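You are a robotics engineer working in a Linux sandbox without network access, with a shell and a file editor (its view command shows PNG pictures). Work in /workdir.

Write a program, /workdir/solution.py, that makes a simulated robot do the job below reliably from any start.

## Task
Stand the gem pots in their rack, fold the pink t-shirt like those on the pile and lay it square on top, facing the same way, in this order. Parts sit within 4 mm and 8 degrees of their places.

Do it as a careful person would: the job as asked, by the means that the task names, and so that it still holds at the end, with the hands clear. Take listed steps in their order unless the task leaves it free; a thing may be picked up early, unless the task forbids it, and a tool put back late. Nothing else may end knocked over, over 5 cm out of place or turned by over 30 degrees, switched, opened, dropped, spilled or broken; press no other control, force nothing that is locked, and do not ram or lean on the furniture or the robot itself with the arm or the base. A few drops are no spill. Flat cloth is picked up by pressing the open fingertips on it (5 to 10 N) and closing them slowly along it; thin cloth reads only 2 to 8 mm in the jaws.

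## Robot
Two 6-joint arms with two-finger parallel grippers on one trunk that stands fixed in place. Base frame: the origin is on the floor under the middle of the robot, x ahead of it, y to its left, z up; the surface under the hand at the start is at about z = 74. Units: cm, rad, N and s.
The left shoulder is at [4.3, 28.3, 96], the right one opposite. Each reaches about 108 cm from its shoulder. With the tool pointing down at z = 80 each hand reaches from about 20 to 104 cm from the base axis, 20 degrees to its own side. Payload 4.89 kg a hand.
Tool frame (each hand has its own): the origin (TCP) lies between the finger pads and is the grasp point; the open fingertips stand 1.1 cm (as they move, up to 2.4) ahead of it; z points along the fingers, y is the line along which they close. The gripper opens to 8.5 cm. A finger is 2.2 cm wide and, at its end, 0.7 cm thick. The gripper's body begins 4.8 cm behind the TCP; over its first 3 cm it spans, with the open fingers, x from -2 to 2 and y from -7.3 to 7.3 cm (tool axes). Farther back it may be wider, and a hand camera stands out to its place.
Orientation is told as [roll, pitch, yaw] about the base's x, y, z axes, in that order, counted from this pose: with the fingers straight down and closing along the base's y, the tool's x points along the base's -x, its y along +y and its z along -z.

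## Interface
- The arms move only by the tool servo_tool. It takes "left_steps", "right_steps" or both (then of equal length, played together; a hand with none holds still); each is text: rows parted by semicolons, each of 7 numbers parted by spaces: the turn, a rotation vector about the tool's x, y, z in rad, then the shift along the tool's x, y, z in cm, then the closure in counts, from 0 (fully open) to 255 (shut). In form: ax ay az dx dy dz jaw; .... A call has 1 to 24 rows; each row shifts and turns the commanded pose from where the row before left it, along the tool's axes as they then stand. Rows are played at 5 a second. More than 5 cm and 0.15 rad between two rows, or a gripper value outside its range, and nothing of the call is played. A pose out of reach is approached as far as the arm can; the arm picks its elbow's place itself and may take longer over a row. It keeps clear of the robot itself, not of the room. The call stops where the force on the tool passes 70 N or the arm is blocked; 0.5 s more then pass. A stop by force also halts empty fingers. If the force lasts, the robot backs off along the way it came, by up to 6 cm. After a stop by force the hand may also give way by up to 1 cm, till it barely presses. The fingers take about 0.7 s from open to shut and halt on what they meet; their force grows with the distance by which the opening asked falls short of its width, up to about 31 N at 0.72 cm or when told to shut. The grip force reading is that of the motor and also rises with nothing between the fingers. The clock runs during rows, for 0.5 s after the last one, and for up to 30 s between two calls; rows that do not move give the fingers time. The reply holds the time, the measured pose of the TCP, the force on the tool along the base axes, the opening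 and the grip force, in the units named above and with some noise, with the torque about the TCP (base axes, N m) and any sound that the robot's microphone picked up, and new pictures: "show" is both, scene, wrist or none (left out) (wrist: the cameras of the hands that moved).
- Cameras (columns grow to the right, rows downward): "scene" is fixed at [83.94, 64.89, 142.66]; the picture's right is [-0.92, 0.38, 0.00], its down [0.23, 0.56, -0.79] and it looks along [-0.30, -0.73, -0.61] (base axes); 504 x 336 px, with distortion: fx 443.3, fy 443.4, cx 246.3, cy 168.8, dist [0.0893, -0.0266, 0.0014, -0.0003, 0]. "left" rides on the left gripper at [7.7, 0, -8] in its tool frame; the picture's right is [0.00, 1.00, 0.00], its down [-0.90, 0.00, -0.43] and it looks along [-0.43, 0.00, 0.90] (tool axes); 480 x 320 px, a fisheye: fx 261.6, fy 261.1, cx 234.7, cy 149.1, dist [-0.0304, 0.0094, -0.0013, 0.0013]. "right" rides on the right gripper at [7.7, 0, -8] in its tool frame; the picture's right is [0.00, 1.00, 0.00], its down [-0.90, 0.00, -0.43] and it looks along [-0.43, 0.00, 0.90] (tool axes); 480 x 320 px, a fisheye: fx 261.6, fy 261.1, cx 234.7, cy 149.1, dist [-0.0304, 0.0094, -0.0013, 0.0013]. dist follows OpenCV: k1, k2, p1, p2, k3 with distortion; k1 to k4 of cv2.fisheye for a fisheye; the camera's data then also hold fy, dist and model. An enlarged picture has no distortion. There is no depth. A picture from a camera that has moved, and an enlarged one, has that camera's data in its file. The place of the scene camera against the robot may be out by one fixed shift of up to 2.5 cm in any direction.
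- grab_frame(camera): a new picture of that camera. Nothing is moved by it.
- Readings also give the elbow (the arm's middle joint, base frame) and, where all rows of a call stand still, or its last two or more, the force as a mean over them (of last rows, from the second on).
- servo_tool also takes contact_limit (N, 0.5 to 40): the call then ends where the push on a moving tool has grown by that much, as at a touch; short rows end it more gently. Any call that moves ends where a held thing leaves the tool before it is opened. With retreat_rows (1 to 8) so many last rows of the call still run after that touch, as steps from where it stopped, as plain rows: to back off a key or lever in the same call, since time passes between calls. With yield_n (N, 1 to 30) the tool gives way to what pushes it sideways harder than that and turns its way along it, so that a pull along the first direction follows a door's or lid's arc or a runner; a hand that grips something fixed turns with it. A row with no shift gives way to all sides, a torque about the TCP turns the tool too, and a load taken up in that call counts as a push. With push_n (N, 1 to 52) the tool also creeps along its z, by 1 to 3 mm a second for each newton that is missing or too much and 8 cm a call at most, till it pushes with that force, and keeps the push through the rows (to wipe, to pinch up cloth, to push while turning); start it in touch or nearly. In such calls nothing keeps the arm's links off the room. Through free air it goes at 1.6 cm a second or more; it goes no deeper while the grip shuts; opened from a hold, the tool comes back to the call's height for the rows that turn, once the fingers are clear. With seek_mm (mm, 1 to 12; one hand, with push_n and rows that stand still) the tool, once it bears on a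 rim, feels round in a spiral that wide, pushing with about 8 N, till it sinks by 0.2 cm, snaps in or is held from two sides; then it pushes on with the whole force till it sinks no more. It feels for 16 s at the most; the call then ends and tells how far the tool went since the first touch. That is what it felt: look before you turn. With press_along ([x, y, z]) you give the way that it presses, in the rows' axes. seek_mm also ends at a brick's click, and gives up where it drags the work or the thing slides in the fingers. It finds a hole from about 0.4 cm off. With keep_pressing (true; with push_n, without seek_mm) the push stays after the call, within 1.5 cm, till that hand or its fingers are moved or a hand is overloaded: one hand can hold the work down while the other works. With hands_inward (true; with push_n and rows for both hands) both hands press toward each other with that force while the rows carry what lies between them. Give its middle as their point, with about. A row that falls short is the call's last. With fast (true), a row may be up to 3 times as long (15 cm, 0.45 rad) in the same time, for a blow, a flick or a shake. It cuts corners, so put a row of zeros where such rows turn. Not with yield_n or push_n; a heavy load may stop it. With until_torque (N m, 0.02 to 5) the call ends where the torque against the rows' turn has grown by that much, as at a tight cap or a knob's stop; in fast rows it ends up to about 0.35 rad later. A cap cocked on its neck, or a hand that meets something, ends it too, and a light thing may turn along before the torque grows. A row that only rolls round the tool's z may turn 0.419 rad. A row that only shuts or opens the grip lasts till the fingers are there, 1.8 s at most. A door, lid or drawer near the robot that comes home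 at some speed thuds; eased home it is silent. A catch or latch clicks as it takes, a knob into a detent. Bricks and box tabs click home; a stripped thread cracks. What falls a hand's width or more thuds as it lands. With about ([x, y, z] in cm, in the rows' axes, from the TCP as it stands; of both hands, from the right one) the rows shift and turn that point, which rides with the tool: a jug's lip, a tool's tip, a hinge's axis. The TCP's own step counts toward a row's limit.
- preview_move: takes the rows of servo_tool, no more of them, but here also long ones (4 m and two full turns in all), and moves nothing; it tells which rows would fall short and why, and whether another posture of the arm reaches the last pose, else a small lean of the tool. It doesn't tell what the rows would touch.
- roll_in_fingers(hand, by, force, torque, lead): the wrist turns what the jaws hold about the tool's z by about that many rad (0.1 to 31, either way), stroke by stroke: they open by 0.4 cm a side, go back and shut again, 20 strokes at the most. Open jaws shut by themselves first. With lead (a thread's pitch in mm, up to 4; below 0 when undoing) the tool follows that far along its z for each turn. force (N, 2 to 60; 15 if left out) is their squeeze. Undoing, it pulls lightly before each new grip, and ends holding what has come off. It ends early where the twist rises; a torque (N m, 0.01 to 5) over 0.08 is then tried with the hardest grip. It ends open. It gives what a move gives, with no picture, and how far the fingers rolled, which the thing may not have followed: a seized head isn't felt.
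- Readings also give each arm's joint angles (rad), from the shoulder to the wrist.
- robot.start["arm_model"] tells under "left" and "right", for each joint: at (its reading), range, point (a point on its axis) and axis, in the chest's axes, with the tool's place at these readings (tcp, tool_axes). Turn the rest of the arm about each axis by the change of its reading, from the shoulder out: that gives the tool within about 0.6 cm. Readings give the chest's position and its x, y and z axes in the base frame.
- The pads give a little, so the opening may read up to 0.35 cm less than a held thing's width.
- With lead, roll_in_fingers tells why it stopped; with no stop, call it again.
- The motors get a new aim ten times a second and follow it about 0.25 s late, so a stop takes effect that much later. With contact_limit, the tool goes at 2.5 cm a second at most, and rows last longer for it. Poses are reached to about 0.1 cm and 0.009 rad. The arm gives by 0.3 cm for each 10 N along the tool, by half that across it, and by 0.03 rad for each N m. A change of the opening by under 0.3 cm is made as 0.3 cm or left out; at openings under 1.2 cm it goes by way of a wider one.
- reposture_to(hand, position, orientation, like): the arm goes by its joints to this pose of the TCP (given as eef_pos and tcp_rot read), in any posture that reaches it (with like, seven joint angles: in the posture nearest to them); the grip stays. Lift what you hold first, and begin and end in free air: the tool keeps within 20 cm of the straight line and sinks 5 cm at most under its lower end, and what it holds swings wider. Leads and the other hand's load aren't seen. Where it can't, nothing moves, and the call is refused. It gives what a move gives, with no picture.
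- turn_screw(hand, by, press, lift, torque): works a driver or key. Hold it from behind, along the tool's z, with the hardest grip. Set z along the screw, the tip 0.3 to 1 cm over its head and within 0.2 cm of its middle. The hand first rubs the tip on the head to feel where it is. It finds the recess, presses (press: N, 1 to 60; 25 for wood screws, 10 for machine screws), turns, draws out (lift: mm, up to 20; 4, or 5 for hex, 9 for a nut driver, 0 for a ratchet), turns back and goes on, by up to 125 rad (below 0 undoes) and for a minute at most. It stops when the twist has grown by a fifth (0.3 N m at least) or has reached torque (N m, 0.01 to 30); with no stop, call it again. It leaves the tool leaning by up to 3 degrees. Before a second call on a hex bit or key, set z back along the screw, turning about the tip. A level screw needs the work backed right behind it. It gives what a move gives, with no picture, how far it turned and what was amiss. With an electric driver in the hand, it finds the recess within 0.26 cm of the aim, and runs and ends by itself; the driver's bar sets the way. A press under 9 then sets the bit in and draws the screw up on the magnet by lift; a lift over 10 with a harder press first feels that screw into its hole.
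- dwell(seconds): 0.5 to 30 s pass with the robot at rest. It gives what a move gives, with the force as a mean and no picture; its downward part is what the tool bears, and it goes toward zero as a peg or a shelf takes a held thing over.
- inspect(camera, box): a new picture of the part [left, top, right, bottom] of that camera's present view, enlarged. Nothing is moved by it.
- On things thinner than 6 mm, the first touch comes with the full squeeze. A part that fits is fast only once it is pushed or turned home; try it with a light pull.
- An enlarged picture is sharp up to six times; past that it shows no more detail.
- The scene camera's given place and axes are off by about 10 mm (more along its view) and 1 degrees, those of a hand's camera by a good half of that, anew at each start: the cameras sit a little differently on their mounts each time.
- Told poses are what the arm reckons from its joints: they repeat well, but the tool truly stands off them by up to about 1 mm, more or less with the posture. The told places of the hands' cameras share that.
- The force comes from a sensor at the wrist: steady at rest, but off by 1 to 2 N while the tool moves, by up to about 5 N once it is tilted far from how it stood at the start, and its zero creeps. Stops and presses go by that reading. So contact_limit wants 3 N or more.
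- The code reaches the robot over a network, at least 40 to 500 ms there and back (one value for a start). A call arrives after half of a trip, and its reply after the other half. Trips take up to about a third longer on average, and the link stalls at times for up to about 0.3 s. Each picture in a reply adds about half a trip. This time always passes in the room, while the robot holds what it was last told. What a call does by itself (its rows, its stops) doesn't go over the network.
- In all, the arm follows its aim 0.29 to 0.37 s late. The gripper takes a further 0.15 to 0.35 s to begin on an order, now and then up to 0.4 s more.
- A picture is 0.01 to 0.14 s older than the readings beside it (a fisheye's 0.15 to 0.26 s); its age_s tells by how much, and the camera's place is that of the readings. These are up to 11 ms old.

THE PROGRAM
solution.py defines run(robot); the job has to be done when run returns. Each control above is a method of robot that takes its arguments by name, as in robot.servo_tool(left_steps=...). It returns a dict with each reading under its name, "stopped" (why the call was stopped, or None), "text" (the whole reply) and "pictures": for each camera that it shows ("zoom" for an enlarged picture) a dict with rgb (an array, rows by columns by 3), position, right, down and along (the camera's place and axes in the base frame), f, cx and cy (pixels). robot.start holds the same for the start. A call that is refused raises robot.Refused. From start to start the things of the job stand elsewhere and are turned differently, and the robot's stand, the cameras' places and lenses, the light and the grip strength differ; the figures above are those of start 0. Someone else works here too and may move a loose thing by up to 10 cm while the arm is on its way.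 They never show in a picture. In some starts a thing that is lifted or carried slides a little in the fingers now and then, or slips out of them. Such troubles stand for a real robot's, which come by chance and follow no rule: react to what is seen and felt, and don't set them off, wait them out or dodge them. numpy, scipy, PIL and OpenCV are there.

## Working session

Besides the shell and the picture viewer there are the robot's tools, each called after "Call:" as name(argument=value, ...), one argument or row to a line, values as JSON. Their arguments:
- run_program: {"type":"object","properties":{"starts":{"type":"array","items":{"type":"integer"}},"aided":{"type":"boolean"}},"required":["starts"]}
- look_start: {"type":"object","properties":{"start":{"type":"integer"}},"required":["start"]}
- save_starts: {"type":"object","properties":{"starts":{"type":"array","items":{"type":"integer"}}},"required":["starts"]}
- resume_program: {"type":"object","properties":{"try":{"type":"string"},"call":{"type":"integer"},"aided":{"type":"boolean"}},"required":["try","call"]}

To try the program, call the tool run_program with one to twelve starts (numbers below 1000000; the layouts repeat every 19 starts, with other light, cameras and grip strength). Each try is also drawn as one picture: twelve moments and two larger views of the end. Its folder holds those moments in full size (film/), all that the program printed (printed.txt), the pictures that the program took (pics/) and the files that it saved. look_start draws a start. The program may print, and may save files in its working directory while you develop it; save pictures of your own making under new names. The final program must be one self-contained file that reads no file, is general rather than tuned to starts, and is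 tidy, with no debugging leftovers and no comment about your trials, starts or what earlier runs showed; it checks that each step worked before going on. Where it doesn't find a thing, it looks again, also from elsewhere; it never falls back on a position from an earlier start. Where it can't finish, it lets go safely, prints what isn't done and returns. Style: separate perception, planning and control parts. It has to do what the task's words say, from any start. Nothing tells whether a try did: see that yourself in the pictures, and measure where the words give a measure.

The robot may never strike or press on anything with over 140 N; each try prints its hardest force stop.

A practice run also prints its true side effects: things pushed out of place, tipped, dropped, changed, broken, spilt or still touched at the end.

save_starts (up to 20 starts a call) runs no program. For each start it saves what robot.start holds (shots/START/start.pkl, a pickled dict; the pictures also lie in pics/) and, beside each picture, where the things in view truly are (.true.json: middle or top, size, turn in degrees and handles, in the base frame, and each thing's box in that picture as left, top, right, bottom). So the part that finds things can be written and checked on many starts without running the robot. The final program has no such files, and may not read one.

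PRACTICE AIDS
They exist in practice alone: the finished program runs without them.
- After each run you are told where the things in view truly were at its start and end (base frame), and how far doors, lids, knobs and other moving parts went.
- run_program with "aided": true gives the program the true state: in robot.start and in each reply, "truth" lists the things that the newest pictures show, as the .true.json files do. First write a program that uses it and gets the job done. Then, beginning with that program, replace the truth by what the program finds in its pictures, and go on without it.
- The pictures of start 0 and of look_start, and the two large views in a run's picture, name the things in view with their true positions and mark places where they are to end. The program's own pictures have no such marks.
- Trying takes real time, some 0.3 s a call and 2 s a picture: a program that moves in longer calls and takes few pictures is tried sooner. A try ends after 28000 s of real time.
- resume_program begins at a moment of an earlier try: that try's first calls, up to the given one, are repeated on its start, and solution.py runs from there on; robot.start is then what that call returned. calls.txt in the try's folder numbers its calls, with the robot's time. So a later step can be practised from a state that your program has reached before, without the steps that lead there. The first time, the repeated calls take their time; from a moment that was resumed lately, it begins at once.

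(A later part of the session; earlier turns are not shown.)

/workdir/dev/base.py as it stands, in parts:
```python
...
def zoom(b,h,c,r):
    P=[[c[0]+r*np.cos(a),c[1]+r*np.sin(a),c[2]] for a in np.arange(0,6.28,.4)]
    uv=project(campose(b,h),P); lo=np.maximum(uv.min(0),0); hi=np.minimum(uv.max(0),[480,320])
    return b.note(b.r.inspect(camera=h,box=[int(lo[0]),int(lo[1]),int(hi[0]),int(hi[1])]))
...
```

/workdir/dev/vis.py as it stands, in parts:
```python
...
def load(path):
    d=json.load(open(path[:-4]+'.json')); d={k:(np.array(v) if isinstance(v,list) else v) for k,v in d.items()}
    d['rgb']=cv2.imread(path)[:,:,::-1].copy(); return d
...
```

Call:
run_program(
  starts=[100,101,102,103,104,105,106,107,108,109,110,111],
)

```text
start 100: the program ran to its end; ended at 486 s after 233 calls; force stops 0; side effects: none; picture: runs/043_start100/film.png
truly, at the start (base frame, cm): pot rack middle [86.4, -13.0, 74.8], turned -61.0 degrees; gem pot middle [45.2, 3.2, 75.9], turned 139.0 degrees; gem pot middle [58.0, -4.5, 75.9], turned 166.0 degrees; gem pot middle [67.2, -4.5, 75.9], turned 102.0 degrees; pink t-shirt middle [69.0, 13.6, 76.6], its own corners (two of the hem, then the upper outer ends) [[70.8, 13.1, 74.1], [66.8, 18.5, 74.1], [64.3, 21.8, 74.5], [76.3, 7.0, 74.1]], the middle of its top edge [67.7, 25.0, 74.1], 24% lying open; folded green t-shirt middle [54.5, -26.7, 77.1], turned -94.0 degrees; folded white t-shirt middle [55.5, -26.8, 75.0], turned -97.0 degrees; wide petal ring middle [50.8, -51.7, 75.1], turned -80.0 degrees; wide petal ring middle [65.8, -51.7, 75.1], turned -90.0 degrees
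truly, at the end (base frame, cm): pot rack middle [86.4, -13.0, 74.8], turned -61.0 degrees; gem pot middle [89.7, -19.0, 76.5], turned -152.0 degrees; gem pot middle [86.4, -13.1, 76.5], turned -165.0 degrees; gem pot middle [83.1, -7.1, 76.5], turned 130.0 degrees; pink t-shirt middle [53.3, -27.0, 79.4], its own corners (two of the hem, then the upper outer ends) [[64.1, -24.9, 79.6], [62.4, -30.7, 79.0], [55.3, -21.5, 79.5], [54.0, -35.3, 79.1]], the middle of its top edge [64.2, -26.7, 78.8], 26% lying open; wide petal ring middle [50.8, -51.7, 75.1], turned -80.0 degrees; folded green t-shirt middle [54.5, -26.7, 77.1], turned -94.0 degrees; wide petal ring middle [50.9, -65.6, 75.1], turned -60.0 degrees; wide petal ring middle [65.8, -51.7, 75.1], turned -90.0 degrees; folded white t-shirt middle [55.5, -26.8, 75.0], turned -97.0 degrees; leaf pair middle [67.8, -63.0, 74.6], turned 0.0 degrees

start 101: the program ran to its end; ended at 430 s after 223 calls; force stops 0; side effects: none; picture: runs/043_start101/film.png
truly, at the start (base frame, cm): pot rack middle [77.4, -12.3, 74.8], turned 31.0 degrees; gem pot middle [33.8, -5.9, 75.9], turned -173.0 degrees; gem pot middle [60.2, 4.9, 75.9], turned -4.0 degrees; gem pot middle [45.3, -3.7, 75.9], turned -49.0 degrees; pink t-shirt middle [46.6, 22.2, 76.6], its own corners (two of the hem, then the upper outer ends) [[48.2, 21.2, 74.1], [45.9, 27.5, 74.1], [44.4, 31.4, 74.5], [51.8, 13.8, 74.1]], the middle of its top edge [48.6, 33.5, 74.1], 24% lying open; folded green t-shirt middle [41.5, -24.6, 77.1], turned -100.0 degrees; folded white t-shirt middle [42.4, -24.9, 75.0], turned -102.0 degrees; wide petal ring middle [50.8, -46.7, 75.1], turned -90.0 degrees; wide petal ring middle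 [35.8, -46.7, 75.1], turned -80.0 degrees; leaf pair middle [52.8, -58.0, 74.6], turned 0.0 degrees
truly, at the end (base frame, cm): pot rack middle [77.4, -12.3, 74.8], turned 31.0 degrees; gem pot middle [71.6, -15.9, 76.5], turned 133.0 degrees; gem pot middle [77.5, -12.3, 76.5], turned -62.0 degrees; gem pot middle [83.2, -8.8, 76.5], turned -111.0 degrees; pink t-shirt middle [40.8, -24.5, 79.4], its own corners (two of the hem, then the upper outer ends) [[51.5, -23.4, 79.5], [49.8, -29.3, 79.0], [42.3, -19.8, 79.7], [42.8, -29.7, 79.1]], the middle of its top edge [51.0, -26.9, 79.0], 26% lying open; wide petal ring middle [50.8, -46.7, 75.1], turned -90.0 degrees; wide petal ring middle [35.8, -46.7, 75.1], turned -80.0 degrees; leaf pair middle [52.8, -58.0, 74.6], turned 0.0 degrees; wide petal ring middle [35.9, -60.6, 75.1], turned -60.0 degrees; folded green t-shirt middle [41.5, -24.6, 77.1], turned -100.0 degrees; folded white t-shirt middle [42.4, -24.9, 75.0], turned -102.0 degrees; stamen ring middle [32.8, -71.5, 74.5], turned -90.0 degrees

start 102: the program ran to its end; ended at 469 s after 229 calls; force stops 0; side effects: none; picture: runs/043_start102/film.png
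truly, at the start (base frame, cm): pot rack middle [88.4, -16.6, 74.8], turned -37.0 degrees; gem pot middle [41.2, -12.2, 75.9], turned -154.0 degrees; gem pot middle [46.7, -4.7, 75.9], turned 108.0 degrees; gem pot middle [65.3, -20.2, 75.9], turned 58.0 degrees; pink t-shirt middle [65.8, 11.0, 76.6], its own corners (two of the hem, then the upper outer ends) [[67.7, 11.1, 74.1], [62.2, 14.9, 74.1], [58.7, 17.3, 74.5], [74.9, 7.0, 74.1]], the middle of its top edge [61.0, 21.4, 74.1], 24% lying open; folded green t-shirt middle [51.8, -36.1, 77.1], turned -90.0 degrees; folded white t-shirt middle [52.8, -35.9, 75.0], turned -92.0 degrees; wide petal ring middle [45.9, -56.6, 75.1], turned -80.0 degrees; wide petal ring middle [60.8, -56.6, 75.1], turned -90.0 degrees; wide petal ring middle [45.9, -70.6, 75.1], turned -60.0 degrees; leaf pair middle [62.8, -68.0, 74.6], turned 0.0 degrees
truly, at the end (base frame, cm): pot rack middle [88.4, -16.6, 74.8], turned -37.0 degrees; gem pot middle [88.4, -16.7, 76.5], turned -89.0 degrees; gem pot middle [83.0, -12.6, 76.5], turned 159.0 degrees; gem pot middle [93.7, -20.7, 76.5], turned 106.0 degrees; pink t-shirt middle [50.6, -35.9, 79.4], its own corners (two of the hem, then the upper outer ends) [[61.2, -34.4, 79.6], [60.3, -38.9, 78.8], [53.4, -33.9, 80.4], [52.7, -38.8, 79.1]], the middle of its top edge [60.3, -36.9, 79.6], 28% lying open; folded green t-shirt middle [51.8, -36.2, 77.1], turned -90.0 degrees; wide petal ring middle [45.9, -56.6, 75.1], turned -80.0 degrees; folded white t-shirt middle [52.8, -35.9, 75.0], turned -92.0 degrees; wide petal ring middle [60.8, -56.6, 75.1], turned -90.0 degrees; wide petal ring middle [45.9, -70.6, 75.1], turned -60.0 degrees; leaf pair middle [62.8, -68.0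, 74.6], turned 0.0 degrees
Pots: a move was stopped: stopped in row 5 (right hand): the held thing left the tool; the commanded pose is now the measured one

start 103: the program ran to its end; ended at 425 s after 223 calls; force stops 0; side effects: none; picture: runs/043_start103/film.png
truly, at the start (base frame, cm): pot rack middle [84.1, -14.9, 74.8], turned 3.0 degrees; gem pot middle [53.9, 16.4, 75.9], turned -12.0 degrees; gem pot middle [66.2, 10.8, 75.9], turned 171.0 degrees; gem pot middle [51.4, 0.1, 75.9], turned -41.0 degrees; pink t-shirt middle [68.7, 30.6, 76.6], its own corners (two of the hem, then the upper outer ends) [[70.5, 30.0, 74.1], [66.9, 35.7, 74.1], [64.6, 39.2, 74.5], [75.5, 23.5, 74.1]], the middle of its top edge [68.3, 42.1, 74.1], 24% lying open; folded green t-shirt middle [57.2, -23.2, 77.1], turned -83.0 degrees; folded white t-shirt middle [58.3, -22.3, 75.0], turned -86.0 degrees; wide petal ring middle [50.8, -41.7, 75.1], turned -80.0 degrees; wide petal ring middle [65.8, -41.7, 75.1], turned -90.0 degrees
truly, at the end (base frame, cm): pot rack middle [84.1, -14.9, 74.8], turned 3.0 degrees; gem pot middle [90.9, -14.5, 76.5], turned -98.0 degrees; gem pot middle [84.1, -14.8, 76.5], turned 85.0 degrees; gem pot middle [77.3, -15.2, 76.5], turned -127.0 degrees; pink t-shirt middle [55.9, -23.3, 79.5], its own corners (two of the hem, then the upper outer ends) [[65.9, -19.1, 79.6], [64.0, -25.9, 80.0], [58.7, -19.7, 80.1], [57.9, -24.1, 79.8]], the middle of its top edge [66.4, -22.0, 78.7], 27% lying open; wide petal ring middle [50.8, -41.7, 75.1], turned -80.0 degrees; wide petal ring middle [50.9, -55.6, 75.1], turned -60.0 degrees; stamen ring middle [47.8, -66.5, 74.5], turned -90.0 degrees; wide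 petal ring middle [65.8, -41.7, 75.1], turned -90.0 degrees; folded green t-shirt middle [57.2, -23.2, 77.1], turned -83.0 degrees; leaf pair middle [67.8, -53.0, 74.6], turned 0.0 degrees; folded white t-shirt middle [58.3, -22.3, 75.0], turned -86.0 degrees

start 104: the program ran to its end; ended at 505 s after 233 calls; force stops 0; side effects: none; picture: runs/043_start104/film.png
truly, at the start (base frame, cm): pot rack middle [80.8, -5.1, 74.8], turned 94.0 degrees; gem pot middle [48.5, 15.7, 75.9], turned -167.0 degrees; gem pot middle [68.7, 1.7, 75.9], turned -115.0 degrees; gem pot middle [55.6, 3.7, 75.9], turned 53.0 degrees; pink t-shirt middle [65.0, 30.4, 76.6], its own corners (two of the hem, then the upper outer ends) [[66.7, 29.6, 74.1], [63.9, 35.7, 74.1], [62.0, 39.5, 74.5], [70.8, 22.5, 74.1]], the middle of its top edge [66.1, 41.9, 74.1], 24% lying open; folded green t-shirt middle [50.5, -15.8, 77.1], turned -89.0 degrees; folded white t-shirt middle [51.5, -15.4, 75.0], turned -92.0 degrees; wide petal ring middle [60.8, -36.7, 75.1], turned -90.0 degrees; wide petal ring middle [45.8, -36.7, 75.1], turned -80.0 degrees
truly, at the end (base frame, cm): pot rack middle [80.8, -5.1, 74.8], turned 94.0 degrees; gem pot middle [81.2, -11.9, 76.5], turned -167.0 degrees; gem pot middle [80.3, 1.8, 76.5], turned -115.0 degrees; gem pot middle [80.8, -5.0, 76.5], turned 54.0 degrees; pink t-shirt middle [49.2, -16.1, 79.4], its own corners (two of the hem, then the upper outer ends) [[59.8, -12.6, 79.2], [59.6, -17.9, 79.8], [50.2, -9.5, 79.5], [51.5, -21.4, 79.1]], the middle of its top edge [60.1, -16.0, 79.0], 26% lying open; wide petal ring middle [45.9, -50.6, 75.1], turned -60.0 degrees; wide petal ring middle [45.8, -36.7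, 75.1], turned -80.0 degrees; stamen ring middle [42.8, -61.5, 74.5], turned -90.0 degrees; wide petal ring middle [60.8, -36.7, 75.1], turned -90.0 degrees; leaf pair middle [62.8, -48.0, 74.6], turned 0.0 degrees; stem planter middle [61.8, -71.5, 84.7], turned -90.0 degrees; folded green t-shirt middle [50.5, -15.8, 77.1], turned -89.0 degrees

start 105: the program ran to its end; ended at 417 s after 212 calls; force stops 0; side effects: none; picture: runs/043_start105/film.png
truly, at the start (base frame, cm): pot rack middle [78.3, -27.4, 74.8], turned -59.0 degrees; gem pot middle [35.9, -16.0, 75.9], turned -19.0 degrees; gem pot middle [44.6, -9.5, 75.9], turned -176.0 degrees; gem pot middle [43.4, 0.6, 75.9], turned 45.0 degrees; pink t-shirt middle [62.5, 17.8, 76.6], its own corners (two of the hem, then the upper outer ends) [[64.4, 17.9, 74.1], [59.0, 21.9, 74.1], [55.6, 24.4, 74.5], [71.4, 13.6, 74.1]], the middle of its top edge [58.0, 28.4, 74.1], 24% lying open; folded green t-shirt middle [47.4, -32.7, 77.1], turned -83.0 degrees; folded white t-shirt middle [48.6, -31.7, 75.0], turned -85.0 degrees; wide petal ring middle [55.8, -51.6, 75.1], turned -90.0 degrees; wide petal ring middle [40.8, -51.6, 75.1], turned -80.0 degrees; leaf pair middle [57.8, -63.0, 74.6], turned 0.0 degrees; wide petal ring middle [40.9, -65.6, 75.1], turned -60.0 degrees
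truly, at the end (base frame, cm): pot rack middle [78.3, -27.4, 74.8], turned -59.0 degrees; gem pot middle [81.8, -33.3, 76.5], turned 10.0 degrees; gem pot middle [74.9, -21.6, 76.5], turned -147.0 degrees; gem pot middle [78.4, -27.4, 76.5], turned 68.0 degrees; pink t-shirt middle [46.3, -32.7, 79.3], its own corners (two of the hem, then the upper outer ends) [[55.8, -28.2, 79.1], [54.2, -36.3, 78.8], [48.8, -27.7, 79.6], [48.1, -36.2, 79.6]], the middle of its top edge [57.6, -31.6, 78.7], 28% lying open; wide petal ring middle [40.8, -51.6, 75.1], turned -80.0 degrees; folded green t-shirt middle [47.4, -32.7, 77.1], turned -83.0 degrees; wide petal ring middle [55.8, -51.6, 75.1], turned -90.0 degrees; folded white t-shirt middle [48.6, -31.7, 75.0], turned -85.0 degrees; wide petal ring middle [40.9, -65.6, 75.1], turned -60.0 degrees; leaf pair middle [57.8, -63.0, 74.6], turned 0.0 degrees

start 106: the program ran to its end; ended at 1634 s after 836 calls; force stops 0; side effects: none; picture: runs/043_start106/film.png
truly, at the start (base frame, cm): pot rack middle [75.7, 9.1, 74.8], turned 92.0 degrees; gem pot middle [44.9, 21.5, 75.9], turned 72.0 degrees; gem pot middle [58.0, 6.6, 75.9], turned 44.0 degrees; gem pot middle [49.0, 12.5, 75.9], turned -60.0 degrees; pink t-shirt middle [61.2, 36.1, 76.6], its own corners (two of the hem, then the upper outer ends) [[63.0, 36.1, 74.1], [57.8, 40.2, 74.1], [54.5, 42.8, 74.5], [70.0, 31.6, 74.1]], the middle of its top edge [56.9, 46.8, 74.1], 24% lying open; folded green t-shirt middle [50.6, -13.2, 77.1], turned -90.0 degrees; folded white t-shirt middle [51.6, -12.9, 75.0], turned -92.0 degrees
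truly, at the end (base frame, cm): pot rack middle [75.7, 9.0, 74.8], turned 92.0 degrees; gem pot middle [75.8, 2.1, 76.5], turned 72.0 degrees; gem pot middle [75.7, 9.0, 76.5], turned 44.0 degrees; gem pot middle [75.6, 15.7, 76.5], turned -68.0 degrees; pink t-shirt middle [49.6, -12.9, 79.5], its own corners (two of the hem, then the upper outer ends) [[60.7, -10.8, 79.0], [58.0, -15.2, 79.4], [46.9, -13.4, 79.7], [51.1, -9.5, 78.9]], the middle of its top edge [59.8, -12.6, 79.9], 26% lying open; wide petal ring middle [45.9, -50.6, 75.1], turned -60.0 degrees; wide petal ring middle [45.8, -36.7, 75.1], turned -80.0 degrees; stamen ring middle [42.8, -61.5, 74.5], turned -90.0 degrees; leaf pair middle [62.8, -48.0, 74.6], turned 0.0 degrees; wide petal ring middle [60.8, -36.7, 75.1], turned -90.0 degrees; stem planter middle [61.8, -71.5, 84.7], turned -90.0 degrees
Shirt: the shirt on the pile does not lie within its edges
Shirt: the shirt did not fold in half

start 107: the program ran to its end; ended at 418 s after 225 calls; force stops 0; side effects: none; picture: runs/043_start107/film.png
truly, at the start (base frame, cm): pot rack middle [91.8, -13.0, 74.8], turned -128.0 degrees; gem pot middle [48.3, 0.6, 75.9], turned -92.0 degrees; gem pot middle [54.9, -7.7, 75.9], turned 162.0 degrees; gem pot middle [77.8, -10.2, 75.9], turned -22.0 degrees; pink t-shirt middle [66.0, 12.1, 76.6], its own corners (two of the hem, then the upper outer ends) [[67.4, 10.9, 74.1], [66.3, 17.5, 74.1], [65.5, 21.6, 74.5], [69.7, 3.0, 74.1]], the middle of its top edge [70.0, 22.9, 74.1], 24% lying open; folded green t-shirt middle [59.7, -31.1, 77.1], turned -96.0 degrees; folded white t-shirt middle [60.7, -31.4, 75.0], turned -99.0 degrees
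truly, at the end (base frame, cm): pot rack middle [91.8, -13.0, 74.8], turned -128.0 degrees; gem pot middle [96.1, -7.6, 76.5], turned -93.0 degrees; gem pot middle [91.8, -12.9, 76.5], turned 136.0 degrees; gem pot middle [87.6, -18.3, 76.5], turned -56.0 degrees; pink t-shirt middle [57.9, -31.0, 79.4], its own corners (two of the hem, then the upper outer ends) [[68.4, -30.2, 78.9], [67.8, -34.1, 79.5], [60.1, -25.4, 79.6], [58.4, -38.9, 78.9]], the middle of its top edge [69.2, -32.3, 78.5], 25% lying open; wide petal ring middle [50.8, -51.7, 75.1], turned -80.0 degrees; folded green t-shirt middle [59.7, -31.1, 77.1], turned -96.0 degrees; wide petal ring middle [50.9, -65.6, 75.1], turned -60.0 degrees; wide petal ring middle [65.8, -51.7, 75.1], turned -90.0 degrees; folded white t-shirt middle [60.7, -31.4, 75.0], turned -99.0 degrees; leaf pair middle [67.8, -63.0, 74.6], turned 0.0 degrees; stamen ring middle [47.8, -76.5, 74.5], turned -90.0 degrees
truly, parts that move: light switch rocker turns from -7 (shut) to 7 (open) degrees: 7 at the start, 7 to 7 on the way, 7 at the end

start 108: the program ran to its end; ended at 536 s after 231 calls; force stops 0; side effects: none; picture: runs/043_start108/film.png
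truly, at the start (base frame, cm): pot rack middle [68.8, -12.3, 74.8], turned 177.0 degrees; gem pot middle [59.2, 4.0, 75.9], turned 158.0 degrees; gem pot middle [44.8, -9.7, 75.9], turned 81.0 degrees; gem pot middle [66.0, -27.4, 75.9], turned 29.0 degrees; pink t-shirt middle [47.0, 19.3, 76.6], its own corners (two of the hem, then the upper outer ends) [[48.6, 18.2, 74.1], [46.7, 24.6, 74.1], [45.4, 28.6, 74.5], [51.6, 10.6, 74.1]], the middle of its top edge [49.7, 30.4, 74.1], 24% lying open; wide petal ring middle [50.8, -46.6, 75.1], turned -90.0 degrees; folded green t-shirt middle [40.0, -26.8, 77.1], turned -91.0 degrees; folded white t-shirt middle [41.0, -26.6, 75.0], turned -94.0 degrees; leaf pair middle [52.8, -58.0, 74.6], turned 0.0 degrees; wide petal ring middle [35.8, -46.7, 75.1], turned -80.0 degrees
truly, at the end (base frame, cm): pot rack middle [68.8, -12.3, 74.8], turned 177.0 degrees; gem pot middle [68.8, -12.3, 76.5], turned -116.0 degrees; gem pot middle [61.8, -11.8, 76.5], turned -170.0 degrees; gem pot middle [75.6, -12.6, 76.5], turned 115.0 degrees; pink t-shirt middle [38.7, -26.8, 79.4], its own corners (two of the hem, then the upper outer ends) [[49.4, -24.4, 79.1], [47.5, -28.7, 78.7], [37.7, -26.5, 79.6], [39.8, -29.9, 79.4]], the middle of its top edge [49.0, -26.9, 79.7], 26% lying open; wide petal ring middle [50.8, -46.6, 75.1], turned -90.0 degrees; wide petal ring middle [35.8, -46.7, 75.1], turned -80.0 degrees; leaf pair middle [52.8, -58.0, 74.6], turned 0.0 degrees; wide petal ring middle [35.9, -60.6, 75.1], turned -60.0 degrees; folded green t-shirt middle [40.0, -26.8, 77.1], turned -91.0 degrees; folded white t-shirt middle [41.0, -26.6, 75.0], turned -94.0 degrees; stamen ring middle [32.8, -71.5, 74.5],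 turned -90.0 degrees

start 109: the program ran to its end; ended at 480 s after 245 calls; force stops 0; side effects: none; picture: runs/043_start109/film.png
truly, at the start (base frame, cm): pot rack middle [81.9, -6.4, 74.8], turned -73.0 degrees; gem pot middle [46.1, -2.2, 75.9], turned 35.0 degrees; gem pot middle [57.8, -13.8, 75.9], turned 168.0 degrees; gem pot middle [96.5, -23.2, 75.9], turned -54.0 degrees; pink t-shirt middle [58.8, 15.3, 76.6], its own corners (two of the hem, then the upper outer ends) [[60.3, 14.2, 74.1], [58.8, 20.7, 74.1], [57.8, 24.8, 74.5], [62.8, 6.3, 74.1]], the middle of its top edge [62.3, 26.3, 74.1], 24% lying open; folded green t-shirt middle [57.7, -32.1, 77.1], turned -83.0 degrees; folded white t-shirt middle [58.8, -31.2, 75.0], turned -85.0 degrees; wide petal ring middle [50.8, -51.7, 75.1], turned -80.0 degrees; wide petal ring middle [65.8, -51.7, 75.1], turned -90.0 degrees
truly, at the end (base frame, cm): pot rack middle [81.9, -6.4, 74.8], turned -73.0 degrees; gem pot middle [80.1, 0.1, 76.5], turned 51.0 degrees; gem pot middle [82.0, -6.4, 76.5], turned -175.0 degrees; gem pot middle [84.0, -12.9, 76.5], turned -38.0 degrees; pink t-shirt middle [56.1, -32.4, 79.4], its own corners (two of the hem, then the upper outer ends) [[66.8, -28.2, 79.5], [65.8, -31.5, 78.7], [56.7, -26.7, 79.5], [58.9, -36.9, 79.2]], the middle of its top edge [66.1, -31.3, 79.8], 25% lying open; wide petal ring middle [50.8, -51.7, 75.1], turned -80.0 degrees; folded green t-shirt middle [57.7, -32.1, 77.1], turned -83.0 degrees; wide petal ring middle [50.9, -65.6, 75.1], turned -60.0 degrees; folded white t-shirt middle [58.8, -31.2, 75.0], turned -85.0 degrees; wide petal ring middle [65.8, -51.7, 75.1], turned -90.0 degrees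; leaf pair middle [67.8, -63.0, 74.6], turned 0.0 degrees; stamen ring middle [47.8, -76.5, 74.5], turned -90.0 degrees
truly, parts that move: light switch rocker turns from -7 (shut) to 7 (open) degrees: 7 at the start, 7 to 7 on the way, 7 at the end
Pots: no pot is between the fingers
Shirt: a move was stopped: stopped in row 5 (right hand): the held thing left the tool; the commanded pose is now the measured one

start 110: the program ran to its end; ended at 439 s after 230 calls; force stops 0; side effects: none; picture: runs/043_start110/film.png
truly, at the start (base frame, cm): pot rack middle [68.4, -31.2, 74.8], turned -5.0 degrees; gem pot middle [69.6, -5.7, 75.9], turned 173.0 degrees; gem pot middle [55.1, 3.6, 75.9], turned 63.0 degrees; gem pot middle [59.5, -6.3, 75.9], turned -14.0 degrees; pink t-shirt middle [43.2, 18.2, 76.6], its own corners (two of the hem, then the upper outer ends) [[45.1, 18.0, 74.1], [40.3, 22.6, 74.1], [37.2, 25.5, 74.5], [51.5, 12.8, 74.1]], the middle of its top edge [40.1, 29.2, 74.1], 24% lying open; wide petal ring middle [50.8, -46.6, 75.1], turned -90.0 degrees; folded green t-shirt middle [41.3, -26.1, 77.1], turned -99.0 degrees; leaf pair middle [52.8, -58.0, 74.6], turned 0.0 degrees; folded white t-shirt middle [42.3, -26.4, 75.0], turned -102.0 degrees; wide petal ring middle [35.8, -46.7, 75.1], turned -80.0 degrees
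truly, at the end (base frame, cm): pot rack middle [68.4, -31.2, 74.8], turned -5.0 degrees; gem pot middle [68.4, -31.1, 76.5], turned -105.0 degrees; gem pot middle [75.2, -31.8, 76.5], turned 149.0 degrees; gem pot middle [61.6, -30.5, 76.5], turned 55.0 degrees; pink t-shirt middle [39.9, -25.7, 79.3], its own corners (two of the hem, then the upper outer ends) [[50.6, -25.3, 79.2], [50.1, -29.3, 79.9], [42.1, -20.7, 80.0], [41.0, -31.6, 79.1]], the middle of its top edge [50.0, -27.6, 78.9], 26% lying open; wide petal ring middle [50.8, -46.6, 75.1], turned -90.0 degrees; wide petal ring middle [35.8, -46.7, 75.1], turned -80.0 degrees; leaf pair middle [52.8, -58.0, 74.6], turned 0.0 degrees; wide petal ring middle [35.9, -60.6, 75.1], turned -60.0 degrees; folded green t-shirt middle [41.3, -26.1, 77.1], turned -99.0 degrees; folded white t-shirt middle [42.3, -26.4, 75.0], turned -102.0 degrees; stamen ring middle [32.8, -71.5, 74.5], turned -90.0 degrees
Pots: no pot is between the fingers

start 111: the program ran to its end; ended at 563 s after 247 calls; force stops 0; side effects: none; picture: runs/043_start111/film.png
truly, at the start (base frame, cm): pot rack middle [76.1, -20.9, 74.8], turned 107.0 degrees; gem pot middle [49.7, -19.1, 75.9], turned 21.0 degrees; gem pot middle [39.1, -15.2, 75.9], turned 17.0 degrees; gem pot middle [60.3, -26.4, 75.9], turned -168.0 degrees; pink t-shirt middle [54.8, 8.1, 76.6], its own corners (two of the hem, then the upper outer ends) [[56.7, 7.7, 74.1], [52.6, 12.9, 74.1], [50.0, 16.2, 74.5], [62.3, 1.6, 74.1]], the middle of its top edge [53.3, 19.5, 74.1], 24% lying open; folded green t-shirt middle [45.0, -42.5, 77.1], turned -94.0 degrees; folded white t-shirt middle [46.0, -42.6, 75.0], turned -97.0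 degrees
truly, at the end (base frame, cm): pot rack middle [76.1, -20.9, 74.8], turned 107.0 degrees; gem pot middle [76.0, -20.9, 76.5], turned 38.0 degrees; gem pot middle [73.9, -14.4, 76.5], turned 34.0 degrees; gem pot middle [77.9, -27.4, 76.5], turned -156.0 degrees; pink t-shirt middle [43.7, -42.3, 79.3], its own corners (two of the hem, then the upper outer ends) [[53.4, -40.8, 79.0], [53.9, -45.2, 78.8], [46.0, -37.1, 79.5], [45.6, -47.4, 79.1]], the middle of its top edge [54.2, -43.8, 78.8], 27% lying open; folded green t-shirt middle [45.0, -42.5, 77.1], turned -94.0 degrees; folded white t-shirt middle [46.0, -42.6, 75.0], turned -97.0 degrees; wide petal ring middle [40.8, -61.7, 75.1], turned -80.0 degrees; wide petal ring middle [55.8, -61.7, 75.1], turned -90.0 degrees; wide petal ring middle [40.9, -75.6, 75.1], turned -60.0 degrees; leaf pair middle [57.8, -73.0, 74.6], turned 0.0 degrees
Pots: a move was stopped: stopped in row 4 (right hand): the force on the tool changed by as much as was asked; the commanded pose now lies on the row's line, as far along as the tool got
Shirt: there is no cloth between the fingers
```

```bash
cd /workdir; ls runs | tail -14; ls runs/043_start100 runs/043_start100/pics | head -70; for s in 100 101 102 103 104 105 106 107 108 109 110 111; do echo == $s; cat runs/043_start$s/printed.txt; done
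```

```text
041_start64
042_start64
043_start100
043_start101
043_start102
043_start103
043_start104
043_start105
043_start106
043_start107
043_start108
043_start109
043_start110
043_start111
runs/043_start100:
calls.txt
film
film.png
pics
printed.txt
solution.py

runs/043_start100/pics:
000_left.json
000_left.png
000_right.json
000_right.png
000_scene.json
000_scene.png
002_zoom.json
002_zoom.png
003_zoom.json
003_zoom.png
007_zoom.json
007_zoom.png
009_zoom.json
009_zoom.png
012_zoom.json
012_zoom.png
017_zoom.json
017_zoom.png
020_zoom.json
020_zoom.png
023_zoom.json
023_zoom.png
025_zoom.json
025_zoom.png
028_zoom.json
028_zoom.png
035_zoom.json
035_zoom.png
036_zoom.json
036_zoom.png
046_zoom.json
046_zoom.png
048_zoom.json
048_zoom.png
056_zoom.json
056_zoom.png
057_zoom.json
057_zoom.png
066_zoom.json
066_zoom.png
069_zoom.json
069_zoom.png
077_zoom.json
077_zoom.png
078_zoom.json
078_zoom.png
089_zoom.json
089_zoom.png
093_zoom.json
093_zoom.png
107_zoom.json
107_zoom.png
133_zoom.json
133_zoom.png
160_zoom.json
160_zoom.png
178_zoom.json
178_zoom.png
206_zoom.json
206_zoom.png
225_zoom.json
== 100
== 101
== 102
Pots: a move was stopped: stopped in row 5 (right hand): the held thing left the tool; the commanded pose is now the measured one
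== 103
== 104
== 105
== 106
Shirt: the shirt on the pile does not lie within its edges
Shirt: the shirt did not fold in half
== 107
== 108
== 109
Pots: no pot is between the fingers
Shirt: a move was stopped: stopped in row 5 (right hand): the held thing left the tool; the commanded pose is now the measured one
== 110
Pots: no pot is between the fingers
== 111
Pots: a move was stopped: stopped in row 4 (right hand): the force on the tool changed by as much as was asked; the commanded pose now lies on the row's line, as far along as the tool got
Shirt: there is no cloth between the fingers
```

```bash
cd /workdir; for s in 100 101 102 103 104 105 106 107 108 109 110 111; do echo == $s $(ls runs/043_start$s/pics/*zoom.png | tail -4 | xargs -n1 basename); done; tail -14 runs/043_start100/calls.txt | cut -c1-160; cat runs/043_start100/pics/225_zoom.json; ls runs/043_start100/film; cat dev/ends.py; cat src/b_see.py | head -150
```

```text
== 100 240_zoom.png 254_zoom.png 268_zoom.png 270_zoom.png
== 101 230_zoom.png 244_zoom.png 257_zoom.png 259_zoom.png
== 102 239_zoom.png 252_zoom.png 263_zoom.png 265_zoom.png
== 103 253_zoom.png 255_zoom.png 257_zoom.png 260_zoom.png
== 104 245_zoom.png 257_zoom.png 270_zoom.png 272_zoom.png
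== 105 219_zoom.png 232_zoom.png 244_zoom.png 246_zoom.png
== 106 870_zoom.png 883_zoom.png 895_zoom.png 898_zoom.png
== 107 232_zoom.png 245_zoom.png 258_zoom.png 260_zoom.png
== 108 244_zoom.png 258_zoom.png 269_zoom.png 271_zoom.png
== 109 255_zoom.png 268_zoom.png 279_zoom.png 281_zoom.png
== 110 239_zoom.png 252_zoom.png 264_zoom.png 266_zoom.png
== 111 260_zoom.png 273_zoom.png 286_zoom.png 288_zoom.png
220 459.6 s servo_tool
221 461.3 s servo_tool
222 462.9 s servo_tool
223 464.9 s servo_tool
224 466.5 s servo_tool
225 466.9 s preview_move
226 472.7 s servo_tool
227 474.7 s servo_tool
228 475.1 s inspect
229 478.5 s servo_tool
230 478.8 s inspect
231 481.4 s servo_tool
232 481.7 s preview_move
233 485.9 s servo_tool
{"position": [65.92, 16.31, 125.48], "right": [0.0058, 1.0, -0.0003], "down": [0.9565, -0.0054, 0.2918], "along": [0.2918, -0.002, -0.9565], "f": 300.6, "cx": 241.3, "cy": 304.1, "age_s": 0.181}00_0s.png
01_32s.png
02_54s.png
03_77s.png
04_105s.png
05_132s.png
06_162s.png
07_204s.png
08_258s.png
09_326s.png
10_393s.png
11_486s.png
import sys,cv2,numpy as np
T=[]
for s in sys.argv[2:]:
    im=cv2.imread(f'/workdir/runs/{sys.argv[1]}_start{s}/end.png')
    im=np.zeros((280,420,3),np.uint8) if im is None else cv2.resize(im,(420,280),interpolation=cv2.INTER_AREA)
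    cv2.putText(im,s,(3,16),0,0.6,(0,255,255),1,cv2.LINE_AA); T.append(im)
while len(T)%3: T.append(np.zeros_like(T[0]))
cv2.imwrite('/workdir/view/e.png',np.vstack([np.hstack(T[i:i+3]) for i in range(0,len(T),3)]))

# ------------------------------------------------------------------------- perception

class View:
    """An enlarged hand-camera picture, with the camera's mounting error taken out."""

    def __init__(self, picture, mount, wood):
        self.picture, self.wood = picture, wood
        self.told_position = np.array(picture["position"], float)
        self.told_axes = np.column_stack([picture[k] for k in ("right", "down", "along")])
        self.position = self.told_position + self.told_axes @ mount[:3]
        self.axes = self.told_axes @ turn(mount[3:])

    def local(self, points):
        """Points in the camera's axes: right, down, along."""
        return (np.asarray(points, float) - self.position) @ self.axes

    def plan(self, centre, half, z, scale):
        """The picture as a map of the level plane at height z, `scale` pixels to a cm."""
        steps = np.arange(-half, half, 1.0 / scale)
        grid = np.stack(np.meshgrid(centre[0] + steps, centre[1] + steps, indexing="ij"), -1)
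        local = self.local(at_height(grid, z))
        slopes = local[..., :2] / np.maximum(local[..., 2:], 1e-3)
        rgb = np.asarray(self.picture["rgb"], np.float32)
        pixels = (slopes * self.picture["f"] + [self.picture["cx"], self.picture["cy"]])
        pixels = pixels.astype(np.float32)
        shrink = self.picture["f"] / length(at_height(centre, z) - self.position) / scale
        rgb = cv2.GaussianBlur(rgb, (0, 0), max(0.7, 0.4 * shrink))
        logs = np.log(cv2.remap(rgb, pixels[..., 0], pixels[..., 1], cv2.INTER_LINEAR) + 4.0)
        tone = np.dstack([logs[..., 0] - logs[..., 1], logs[..., 2] - logs[..., 1], logs[..., 1]])
        inside = np.all((pixels > 1) & (pixels < np.array(rgb.shape[1::-1]) - 2), axis=-1)
        on_hand = (slopes[..., 1] > 0.15) & (tone[..., 0] - self.wood[0] < -0.1) & (
            tone[..., 1] - self.wood[1] < 0.5) & (tone[..., 2] - self.wood[2] < -0.1)
        on_hand = morph(morph(on_hand, cv2.MORPH_OPEN, 1), cv2.MORPH_DILATE, 0.4 * scale)
        return Plan(tone - self.wood.astype(np.float32), inside & ~on_hand, grid, scale)


class Plan:
    """A map of colours relative to the table's wood: log red/green, blue/green, green."""

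    def __init__(self, tone, seen, grid, scale):
        self.tone, self.seen, self.grid, self.scale = tone, seen, grid, scale
        self.red, self.blue, self.light = tone[..., 0], tone[..., 1], tone[..., 2]

    def to_table(self, pixels):
        return np.asarray(pixels, float)[..., ::-1] / self.scale + self.grid[0, 0]

    def to_pixels(self, points):
        return ((np.asarray(points, float) - self.grid[0, 0]) * self.scale)[..., ::-1]

    def sample(self, layer, points):
        pixels = self.to_pixels(points).astype(np.float32)
        flat = pixels.reshape(1, -1, 2)
        values = cv2.remap(layer.astype(np.float32), flat[..., 0], flat[..., 1], cv2.INTER_LINEAR)
        return values.reshape(pixels.shape[:-1])

    def outlines(self, mask, least_area):
        """Outlines of the mask's patches on the table, the largest first."""
        found, _ = cv2.findContours(mask.astype(np.uint8), cv2.RETR_EXTERNAL, cv2.CHAIN_APPROX_NONE)
        found = [c for c in found if cv2.contourArea(c) >= least_area * self.scale ** 2]
        return [self.to_table(c[:, 0]) for c in sorted(found, key=cv2.contourArea, reverse=True)]

    def fill(self, polygon):
        mask = np.zeros(self.seen.shape, np.uint8)
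        cv2.fillPoly(mask, [np.round(self.to_pixels(polygon) * 8).astype(np.int32)], 1, shift=3)
        return mask.astype(bool)

    def purple(self):
        return self.seen & (self.blue > 0.8) & (self.blue - self.red > 0.72)

    def pink(self):
        mask = (self.blue > 0.18) & (self.blue + 1.2 * self.red > 0.25) & (self.blue - self.red < 0.68)
        return morph(self.seen & mask, cv2.MORPH_OPEN, 0.3 * self.scale)

    def green(self):
        mask = (self.red < -0.33) & (self.blue > 0.0) & (self.blue < 0.45)
        return morph(self.seen & mask, cv2.MORPH_OPEN, 0.3 * self.scale)

    def grey(self):
        return self.seen & (self.red < -0.15) & (self.red > -0.42) & (self.blue > 0.22)

    def bare(self):
        return self.seen & (np.abs(self.red) < 0.13) & (self.blue > -0.16) & (self.blue < 0.27)


def morph(mask, operation, radius):
    size = 2 * max(1, int(round(radius))) + 1
    disc = cv2.getStructuringElement(cv2.MORPH_ELLIPSE, (size, size))
    return cv2.morphologyEx(mask.astype(np.uint8), operation, disc).astype(bool)


def area_and_middle(outline):
    moments = cv2.moments(outline.astype(np.float32))
    return moments["m00"], np.array([moments["m10"], moments["m01"]]) / max(moments["m00"], 1e-9)


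def hull(outline):
    return cv2.convexHull(outline.astype(np.float32))[:, 0].astype(float)


def wood_tone(plan):
    """The commonest brown of a map, as an offset to the tone it was drawn with."""
    brown = plan.seen & (plan.red - plan.blue > 0.55) & (plan.red - plan.blue < 1.1)
    return np.median(plan.tone[brown if brown.any() else plan.seen], axis=0)


Lid = namedtuple("Lid", "xy z round")


def fit_lid(view, xy, z, free):
    """Lay an upright lid's silhouette on the purple patch near xy; `free` frees its height."""
    plan = view.plan(xy, 5.0, z, 24)
    purple = plan.purple()
    if not purple.any():
        return None
    depth = np.exp(plan.light) * (np.exp(plan.blue) + 2.0 * np.exp(plan.red) - 3.0)
    mask = (depth > 0.4 * np.median(depth[purple])) & morph(purple, cv2.MORPH_DILATE, 6)
    patches = plan.outlines(morph(mask, cv2.MORPH_OPEN, 4), 2.0)
    if not patches:
        return None
    patch = min(patches, key=lambda patch: length(patch.mean(axis=0) - xy))
    normals = heading(np.linspace(0.0, 2 * np.pi, 48, endpoint=False))
    extents = (patch @ normals).max(axis=0) + 0.5 / plan.scale
    nadir, camera_z = view.position[:2], view.position[2]
    # Seen steeply, the lid's shaded side is too narrow and dark to count in full.
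    slant = length(patch.mean(axis=0) - nadir) / (camera_z - z)
    rim_heights = LID_THICKNESS * np.array([[0.5], [0.5 - min(slant / 0.65, 1.0)]])

    def misfit(values):
        scales = (camera_z - z) / (camera_z - values[2] - rim_heights)
        rims = nadir @ normals + scales * ((values[:2] - nadir) @ normals + LID_RADIUS)
        return np.append(rims.max(axis=0) - extents, (values[2] - z) * (0.002 if free else 10.0))

    best = least_squares(misfit, [*patch.mean(axis=0), z], loss="cauchy", f_scale=0.04).x
    errors = np.abs(misfit(best)[:-1])
    return Lid(best[:2], best[2], np.percentile(errors, 70) < (0.12 if free else 0.35))


def find_lids(view, centre, half, z, free=False):
    """The purple lids in a view; they are taken to be at height z unless that is `free`."""
    rough = view.plan(centre, half, z, 4)
    patches = rough.outlines(morph(rough.purple(), cv2.MORPH_CLOSE, 1), 2.5)
    lids = [fit_lid(view, patch.mean(axis=0), z, free) for patch in patches]
    return [lid for lid in lids if lid is not None]


def find_fallen_pot(view, xy, z):
    """The middle of a pot that shows its grey body from above, and the way from its lid to its base."""
    plan = view.plan(xy, 7.0, z, 10)
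    pots = morph(morph(plan.purple() | plan.grey(), cv2.MORPH_CLOSE, 2), cv2.MORPH_OPEN, 5)
```

```bash
cd /workdir; cat src/c_cloth.py
```

```text
Cloth = namedtuple("Cloth", "plan mask outline area middle whole")
Tip = namedtuple("Tip", "xy inward bulk")


def find_cloth(view, centre, half, z):
    """The pink shirt's silhouette on the plane at height z."""
    plan = view.plan(centre, half, z, 5)
    outlines = plan.outlines(morph(plan.pink(), cv2.MORPH_CLOSE, 3), 110.0)
    if not outlines:
        return None
    mask = plan.fill(outlines[0])
    rim = morph(mask, cv2.MORPH_DILATE, 0.8 * plan.scale) & ~mask
    whole = (rim & ~plan.seen).sum() < 1.5 * plan.scale ** 2
    return Cloth(plan, mask, along_outline(outlines[0], 0.3), *area_and_middle(outlines[0]), whole)


def tip_at(cloth, xy):
    """A point of the outline, with the direction into the cloth and the area of cloth near it."""
    offsets = cloth.plan.grid[cloth.mask] - xy
    return Tip(xy, unit(offsets[length(offsets) < 5.0].mean(axis=0)),
               np.sum(length(offsets) < 8.0) / cloth.plan.scale ** 2)


def find_tips(cloth):
    """The corners that stick out of the silhouette, those farthest from its middle first."""
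    points, reach = cloth.outline, 13
    before, after = np.roll(points, reach, axis=0) - points, np.roll(points, -reach, axis=0) - points
    sharpness = np.sum(before * after, axis=1) / (length(before) * length(after) + 1e-9)
    on_hull = cKDTree(along_outline(hull(points), 0.3)).query(points)[0] < 0.4
    corners = []
    for index in np.argsort(-sharpness):
        if corners and sharpness[index] < -0.65:
            break
        if on_hull[index] and all(length(points[index] - corner) > 5.0 for corner in corners):
            corners.append(points[index])
    corners.sort(key=lambda corner: -length(corner - cloth.middle))
    return [tip_at(cloth, corner) for corner in corners]


def find_hem(cloth):
    """The shirt's frame as told by a hem that lies straight, and the misfit of that hem."""
    depth, best = 12.0, (None, np.inf)
    for angle in np.arange(-np.pi, np.pi, np.pi / 120):
        local = Frame(0.0, 0.0, angle).into(cloth.outline)
        end = np.percentile(local[:, 0], 93)
        band = local[local[:, 0] > end - depth]
        middle = np.mean(np.percentile(band[:, 1], [10, 90]))
        frame = Frame(*Frame(0.0, 0.0, angle).out((end - SHIRT_LENGTH, middle)), angle)
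        gaps = box_distance(Frame(end - 50.0, middle, 0.0), (50.0, HALF_BODY), band)
        misfit = np.sqrt(np.mean(gaps ** 2))
        if misfit < best[1]:
            best = (frame, misfit)
    return best


def fit_shirt(cloth, guess):
    """Lay the flat shirt's outline on the silhouette; gives its frame and each point's gap."""
    pattern, tree = along_outline(SHIRT_OUTLINE, 0.7), cKDTree(cloth.outline)
    firm = (np.abs(pattern[:, 1]) < HALF_BODY + 0.5) & (pattern[:, 0] < SHIRT_LENGTH - 0.1)

    def misfit(values):
        return tree.query(Frame(*values).out(pattern[firm]))[0]

    frame = Frame(*least_squares(misfit, guess, loss="cauchy", f_scale=0.6, x_scale=[1, 1, 0.05]).x)
    return frame, pattern, tree.query(frame.out(pattern))[0]


def lies_flat(cloth, guess):
    """The shirt's frame if its body lies spread, else None; the sleeves may be rumpled."""
    def on_sleeve(points):
        return (np.abs(points[:, 1]) > HALF_BODY - 4.5) & (points[:, 0] < ARMPIT[0] + 6.0)

    frame, pattern, gaps = fit_shirt(cloth, guess)
    allowed = np.where(pattern[:, 0] > SHIRT_LENGTH - 3.0, 3.2, 1.8)
    local = frame.into(cloth.outline)
    strays = cKDTree(pattern).query(local)[0]
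    fits = np.all((gaps < allowed) | on_sleeve(pattern)) and np.all(strays < np.where(on_sleeve(local), 5.0, 3.5))
    return frame if fits else None


def find_print(cloth):
    """The points of the pale print that show on the cloth; only the front has one."""
    inner = morph(cloth.mask, cv2.MORPH_ERODE, cloth.plan.scale)
    cloth_red = np.median(cloth.plan.red[cloth.mask])
    return cloth.plan.grid[inner & (cloth.plan.red < cloth_red - 0.13)]


def is_face_up(cloth):
    return len(find_print(cloth)) > 2.0 * cloth.plan.scale ** 2


def flank(cloth, frame, side, first, last):
    """The points of one side's edge between two stations, as (u, distance from the middle)."""
    local = frame.into(cloth.outline) * (1.0, side)
    stations = np.arange(first, last, 1.0)
    slices = [local[np.abs(local[:, 0] - u) < 0.5] for u in stations]
    return np.array([points[points[:, 1].argmax()] for points in slices if len(points)])


def end_points(outline, packet, end):
    """The outermost points at one end of a packet, a finger's width in from its left and right."""
    local = packet.frame.into(outline) * (end, 1.0)
    near = local[(local[:, 0] > packet.half[0] - 10.0) & (local[:, 0] < packet.half[0] - 4.0)]
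    points = []
    for side in (1.0, -1.0):
        across = np.median(near[side * near[:, 1] > 0, 1]) - side * 2.3
        points.append((end * local[np.abs(local[:, 1] - across) < HALF_FINGER, 0].max(), across))
    return packet.frame.out(points)


def misplacement(packet, pile):
    """How far a packet's corners would move if it were set square on the pile."""
    corners = box_corners(pile.half)
    return length(packet.frame.out(corners) - pile.frame.out(corners)).max()


def flaw_of(cloth, packet, pile):
    """What is wrong with the folded shirt on the pile, or None."""
    local = pile.frame.into(cloth.outline)
    if np.abs(np.array([local.max(axis=0), -local.min(axis=0)]) - pile.half).max() > 2.5:
        return "does not lie within its edges"
    uncovered = cloth.plan.green() & (box_distance(*pile, cloth.plan.grid) < 8.0)
    if uncovered.sum() > 0.2 * cloth.mask.sum():
        return "does not cover the one below"
    if np.abs(packet.half - pile.half).max() > 1.45:
        return "is not of the others' size"
    creased_corners = packet.frame.out(box_corners(packet.half)[1:3])
    if cloth.area < 0.8 * 4 * np.prod(packet.half) or cKDTree(cloth.outline).query(creased_corners)[0].max() > 3.0:
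        return "is not square"
    if not is_face_up(cloth):
        return "is not face up"
    low, high = np.percentile(packet.frame.into(find_print(cloth)), [2.0, 98.0], axis=0)
    if np.any(high - low < 0.8 * PRINT_SIZE) or abs(high[1] + low[1]) / 2 > 2.5:
        return "does not show its front smooth and in the middle"
    return None
```

```bash
cd /workdir; cat > dev/pile_pics.py <<'E'
# usage: pile_pics.py RUN start:x,y,deg ...   top-down map of the last picture that shows the pile, with the green shirt's true outline
import sys,glob,json,cv2,numpy as np
run=sys.argv[1]; T=[]
for a in sys.argv[2:]:
    s,rest=a.split(':'); gx,gy,gd=map(float,rest.split(','))
    best=None
    for f in sorted(glob.glob(f'/workdir/runs/{run}_start{s}/pics/*zoom.json'),key=lambda f:int(f.split('/')[-1].split('_')[0])):
        c=json.load(open(f)); p=np.array(c['position']); al=np.array(c['along'])
        im=f.replace('.json','.png')
        A=np.column_stack([c['right'],c['down'],c['along']])
        l=(np.array([gx,gy,79.3])-p)@A
        px=l[:2]/l[2]*c['f']+[c['cx'],c['cy']]
        h,w=cv2.imread(im).shape[:2] if l[2]>0 else (0,0)
        if abs(px[0]-w/2)<w*0.18 and abs(px[1]-h/2)<h*0.22 and np.hypot(*(p[:2]-[gx,gy]))<22 and p[2]>110: best=(c,im,A,p)
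    c,f,A,p=best; im=cv2.imread(f)
    sc=11; half=19
    st=np.arange(-half,half,1/sc); ang=np.radians(gd+90)
    u=np.array([np.cos(ang),np.sin(ang)]); v=np.array([-u[1],u[0]])
    G=np.array([gx,gy])-st[:,None,None]*u-st[None,:,None]*v
    P=np.concatenate([G,np.full(G.shape[:2]+(1,),79.0)],-1)
    l=(P-p)@A; px=(l[...,:2]/l[...,2:]*c['f']+[c['cx'],c['cy']]).astype(np.float32)
    o=cv2.remap(im,px[...,0],px[...,1],cv2.INTER_CUBIC)
    for k in range(-15,16,5):
        q=int((k+half)*sc); cv2.line(o,(q,0),(q,6),(255,255,255),1); cv2.line(o,(0,q),(6,q),(255,255,255),1)
    cv2.putText(o,s+' '+f.split('/')[-1][:3],(10,26),0,0.6,(0,255,255),1,cv2.LINE_AA); T.append(o)
while len(T)%3: T.append(np.zeros_like(T[0]))
for k in range(0,len(T),6):
    t=T[k:k+6]
    cv2.imwrite(f'/workdir/view/p{k//6}.png',np.vstack([np.hstack(t[i:i+3]) for i in range(0,len(t),3)]))
E
python3 dev/pile_pics.py 043 100:54.5,-26.7,-94 101:41.5,-24.6,-100 102:51.8,-36.2,-90 103:57.2,-23.2,-83 104:50.5,-15.8,-89 105:47.4,-32.7,-83 106:50.6,-13.2,-90 107:59.7,-31.1,-96 108:40,-26.8,-91 109:57.7,-32.1,-83 110:41.3,-26.1,-99 111:45,-42.5,-94
```

```text
(no output)
```

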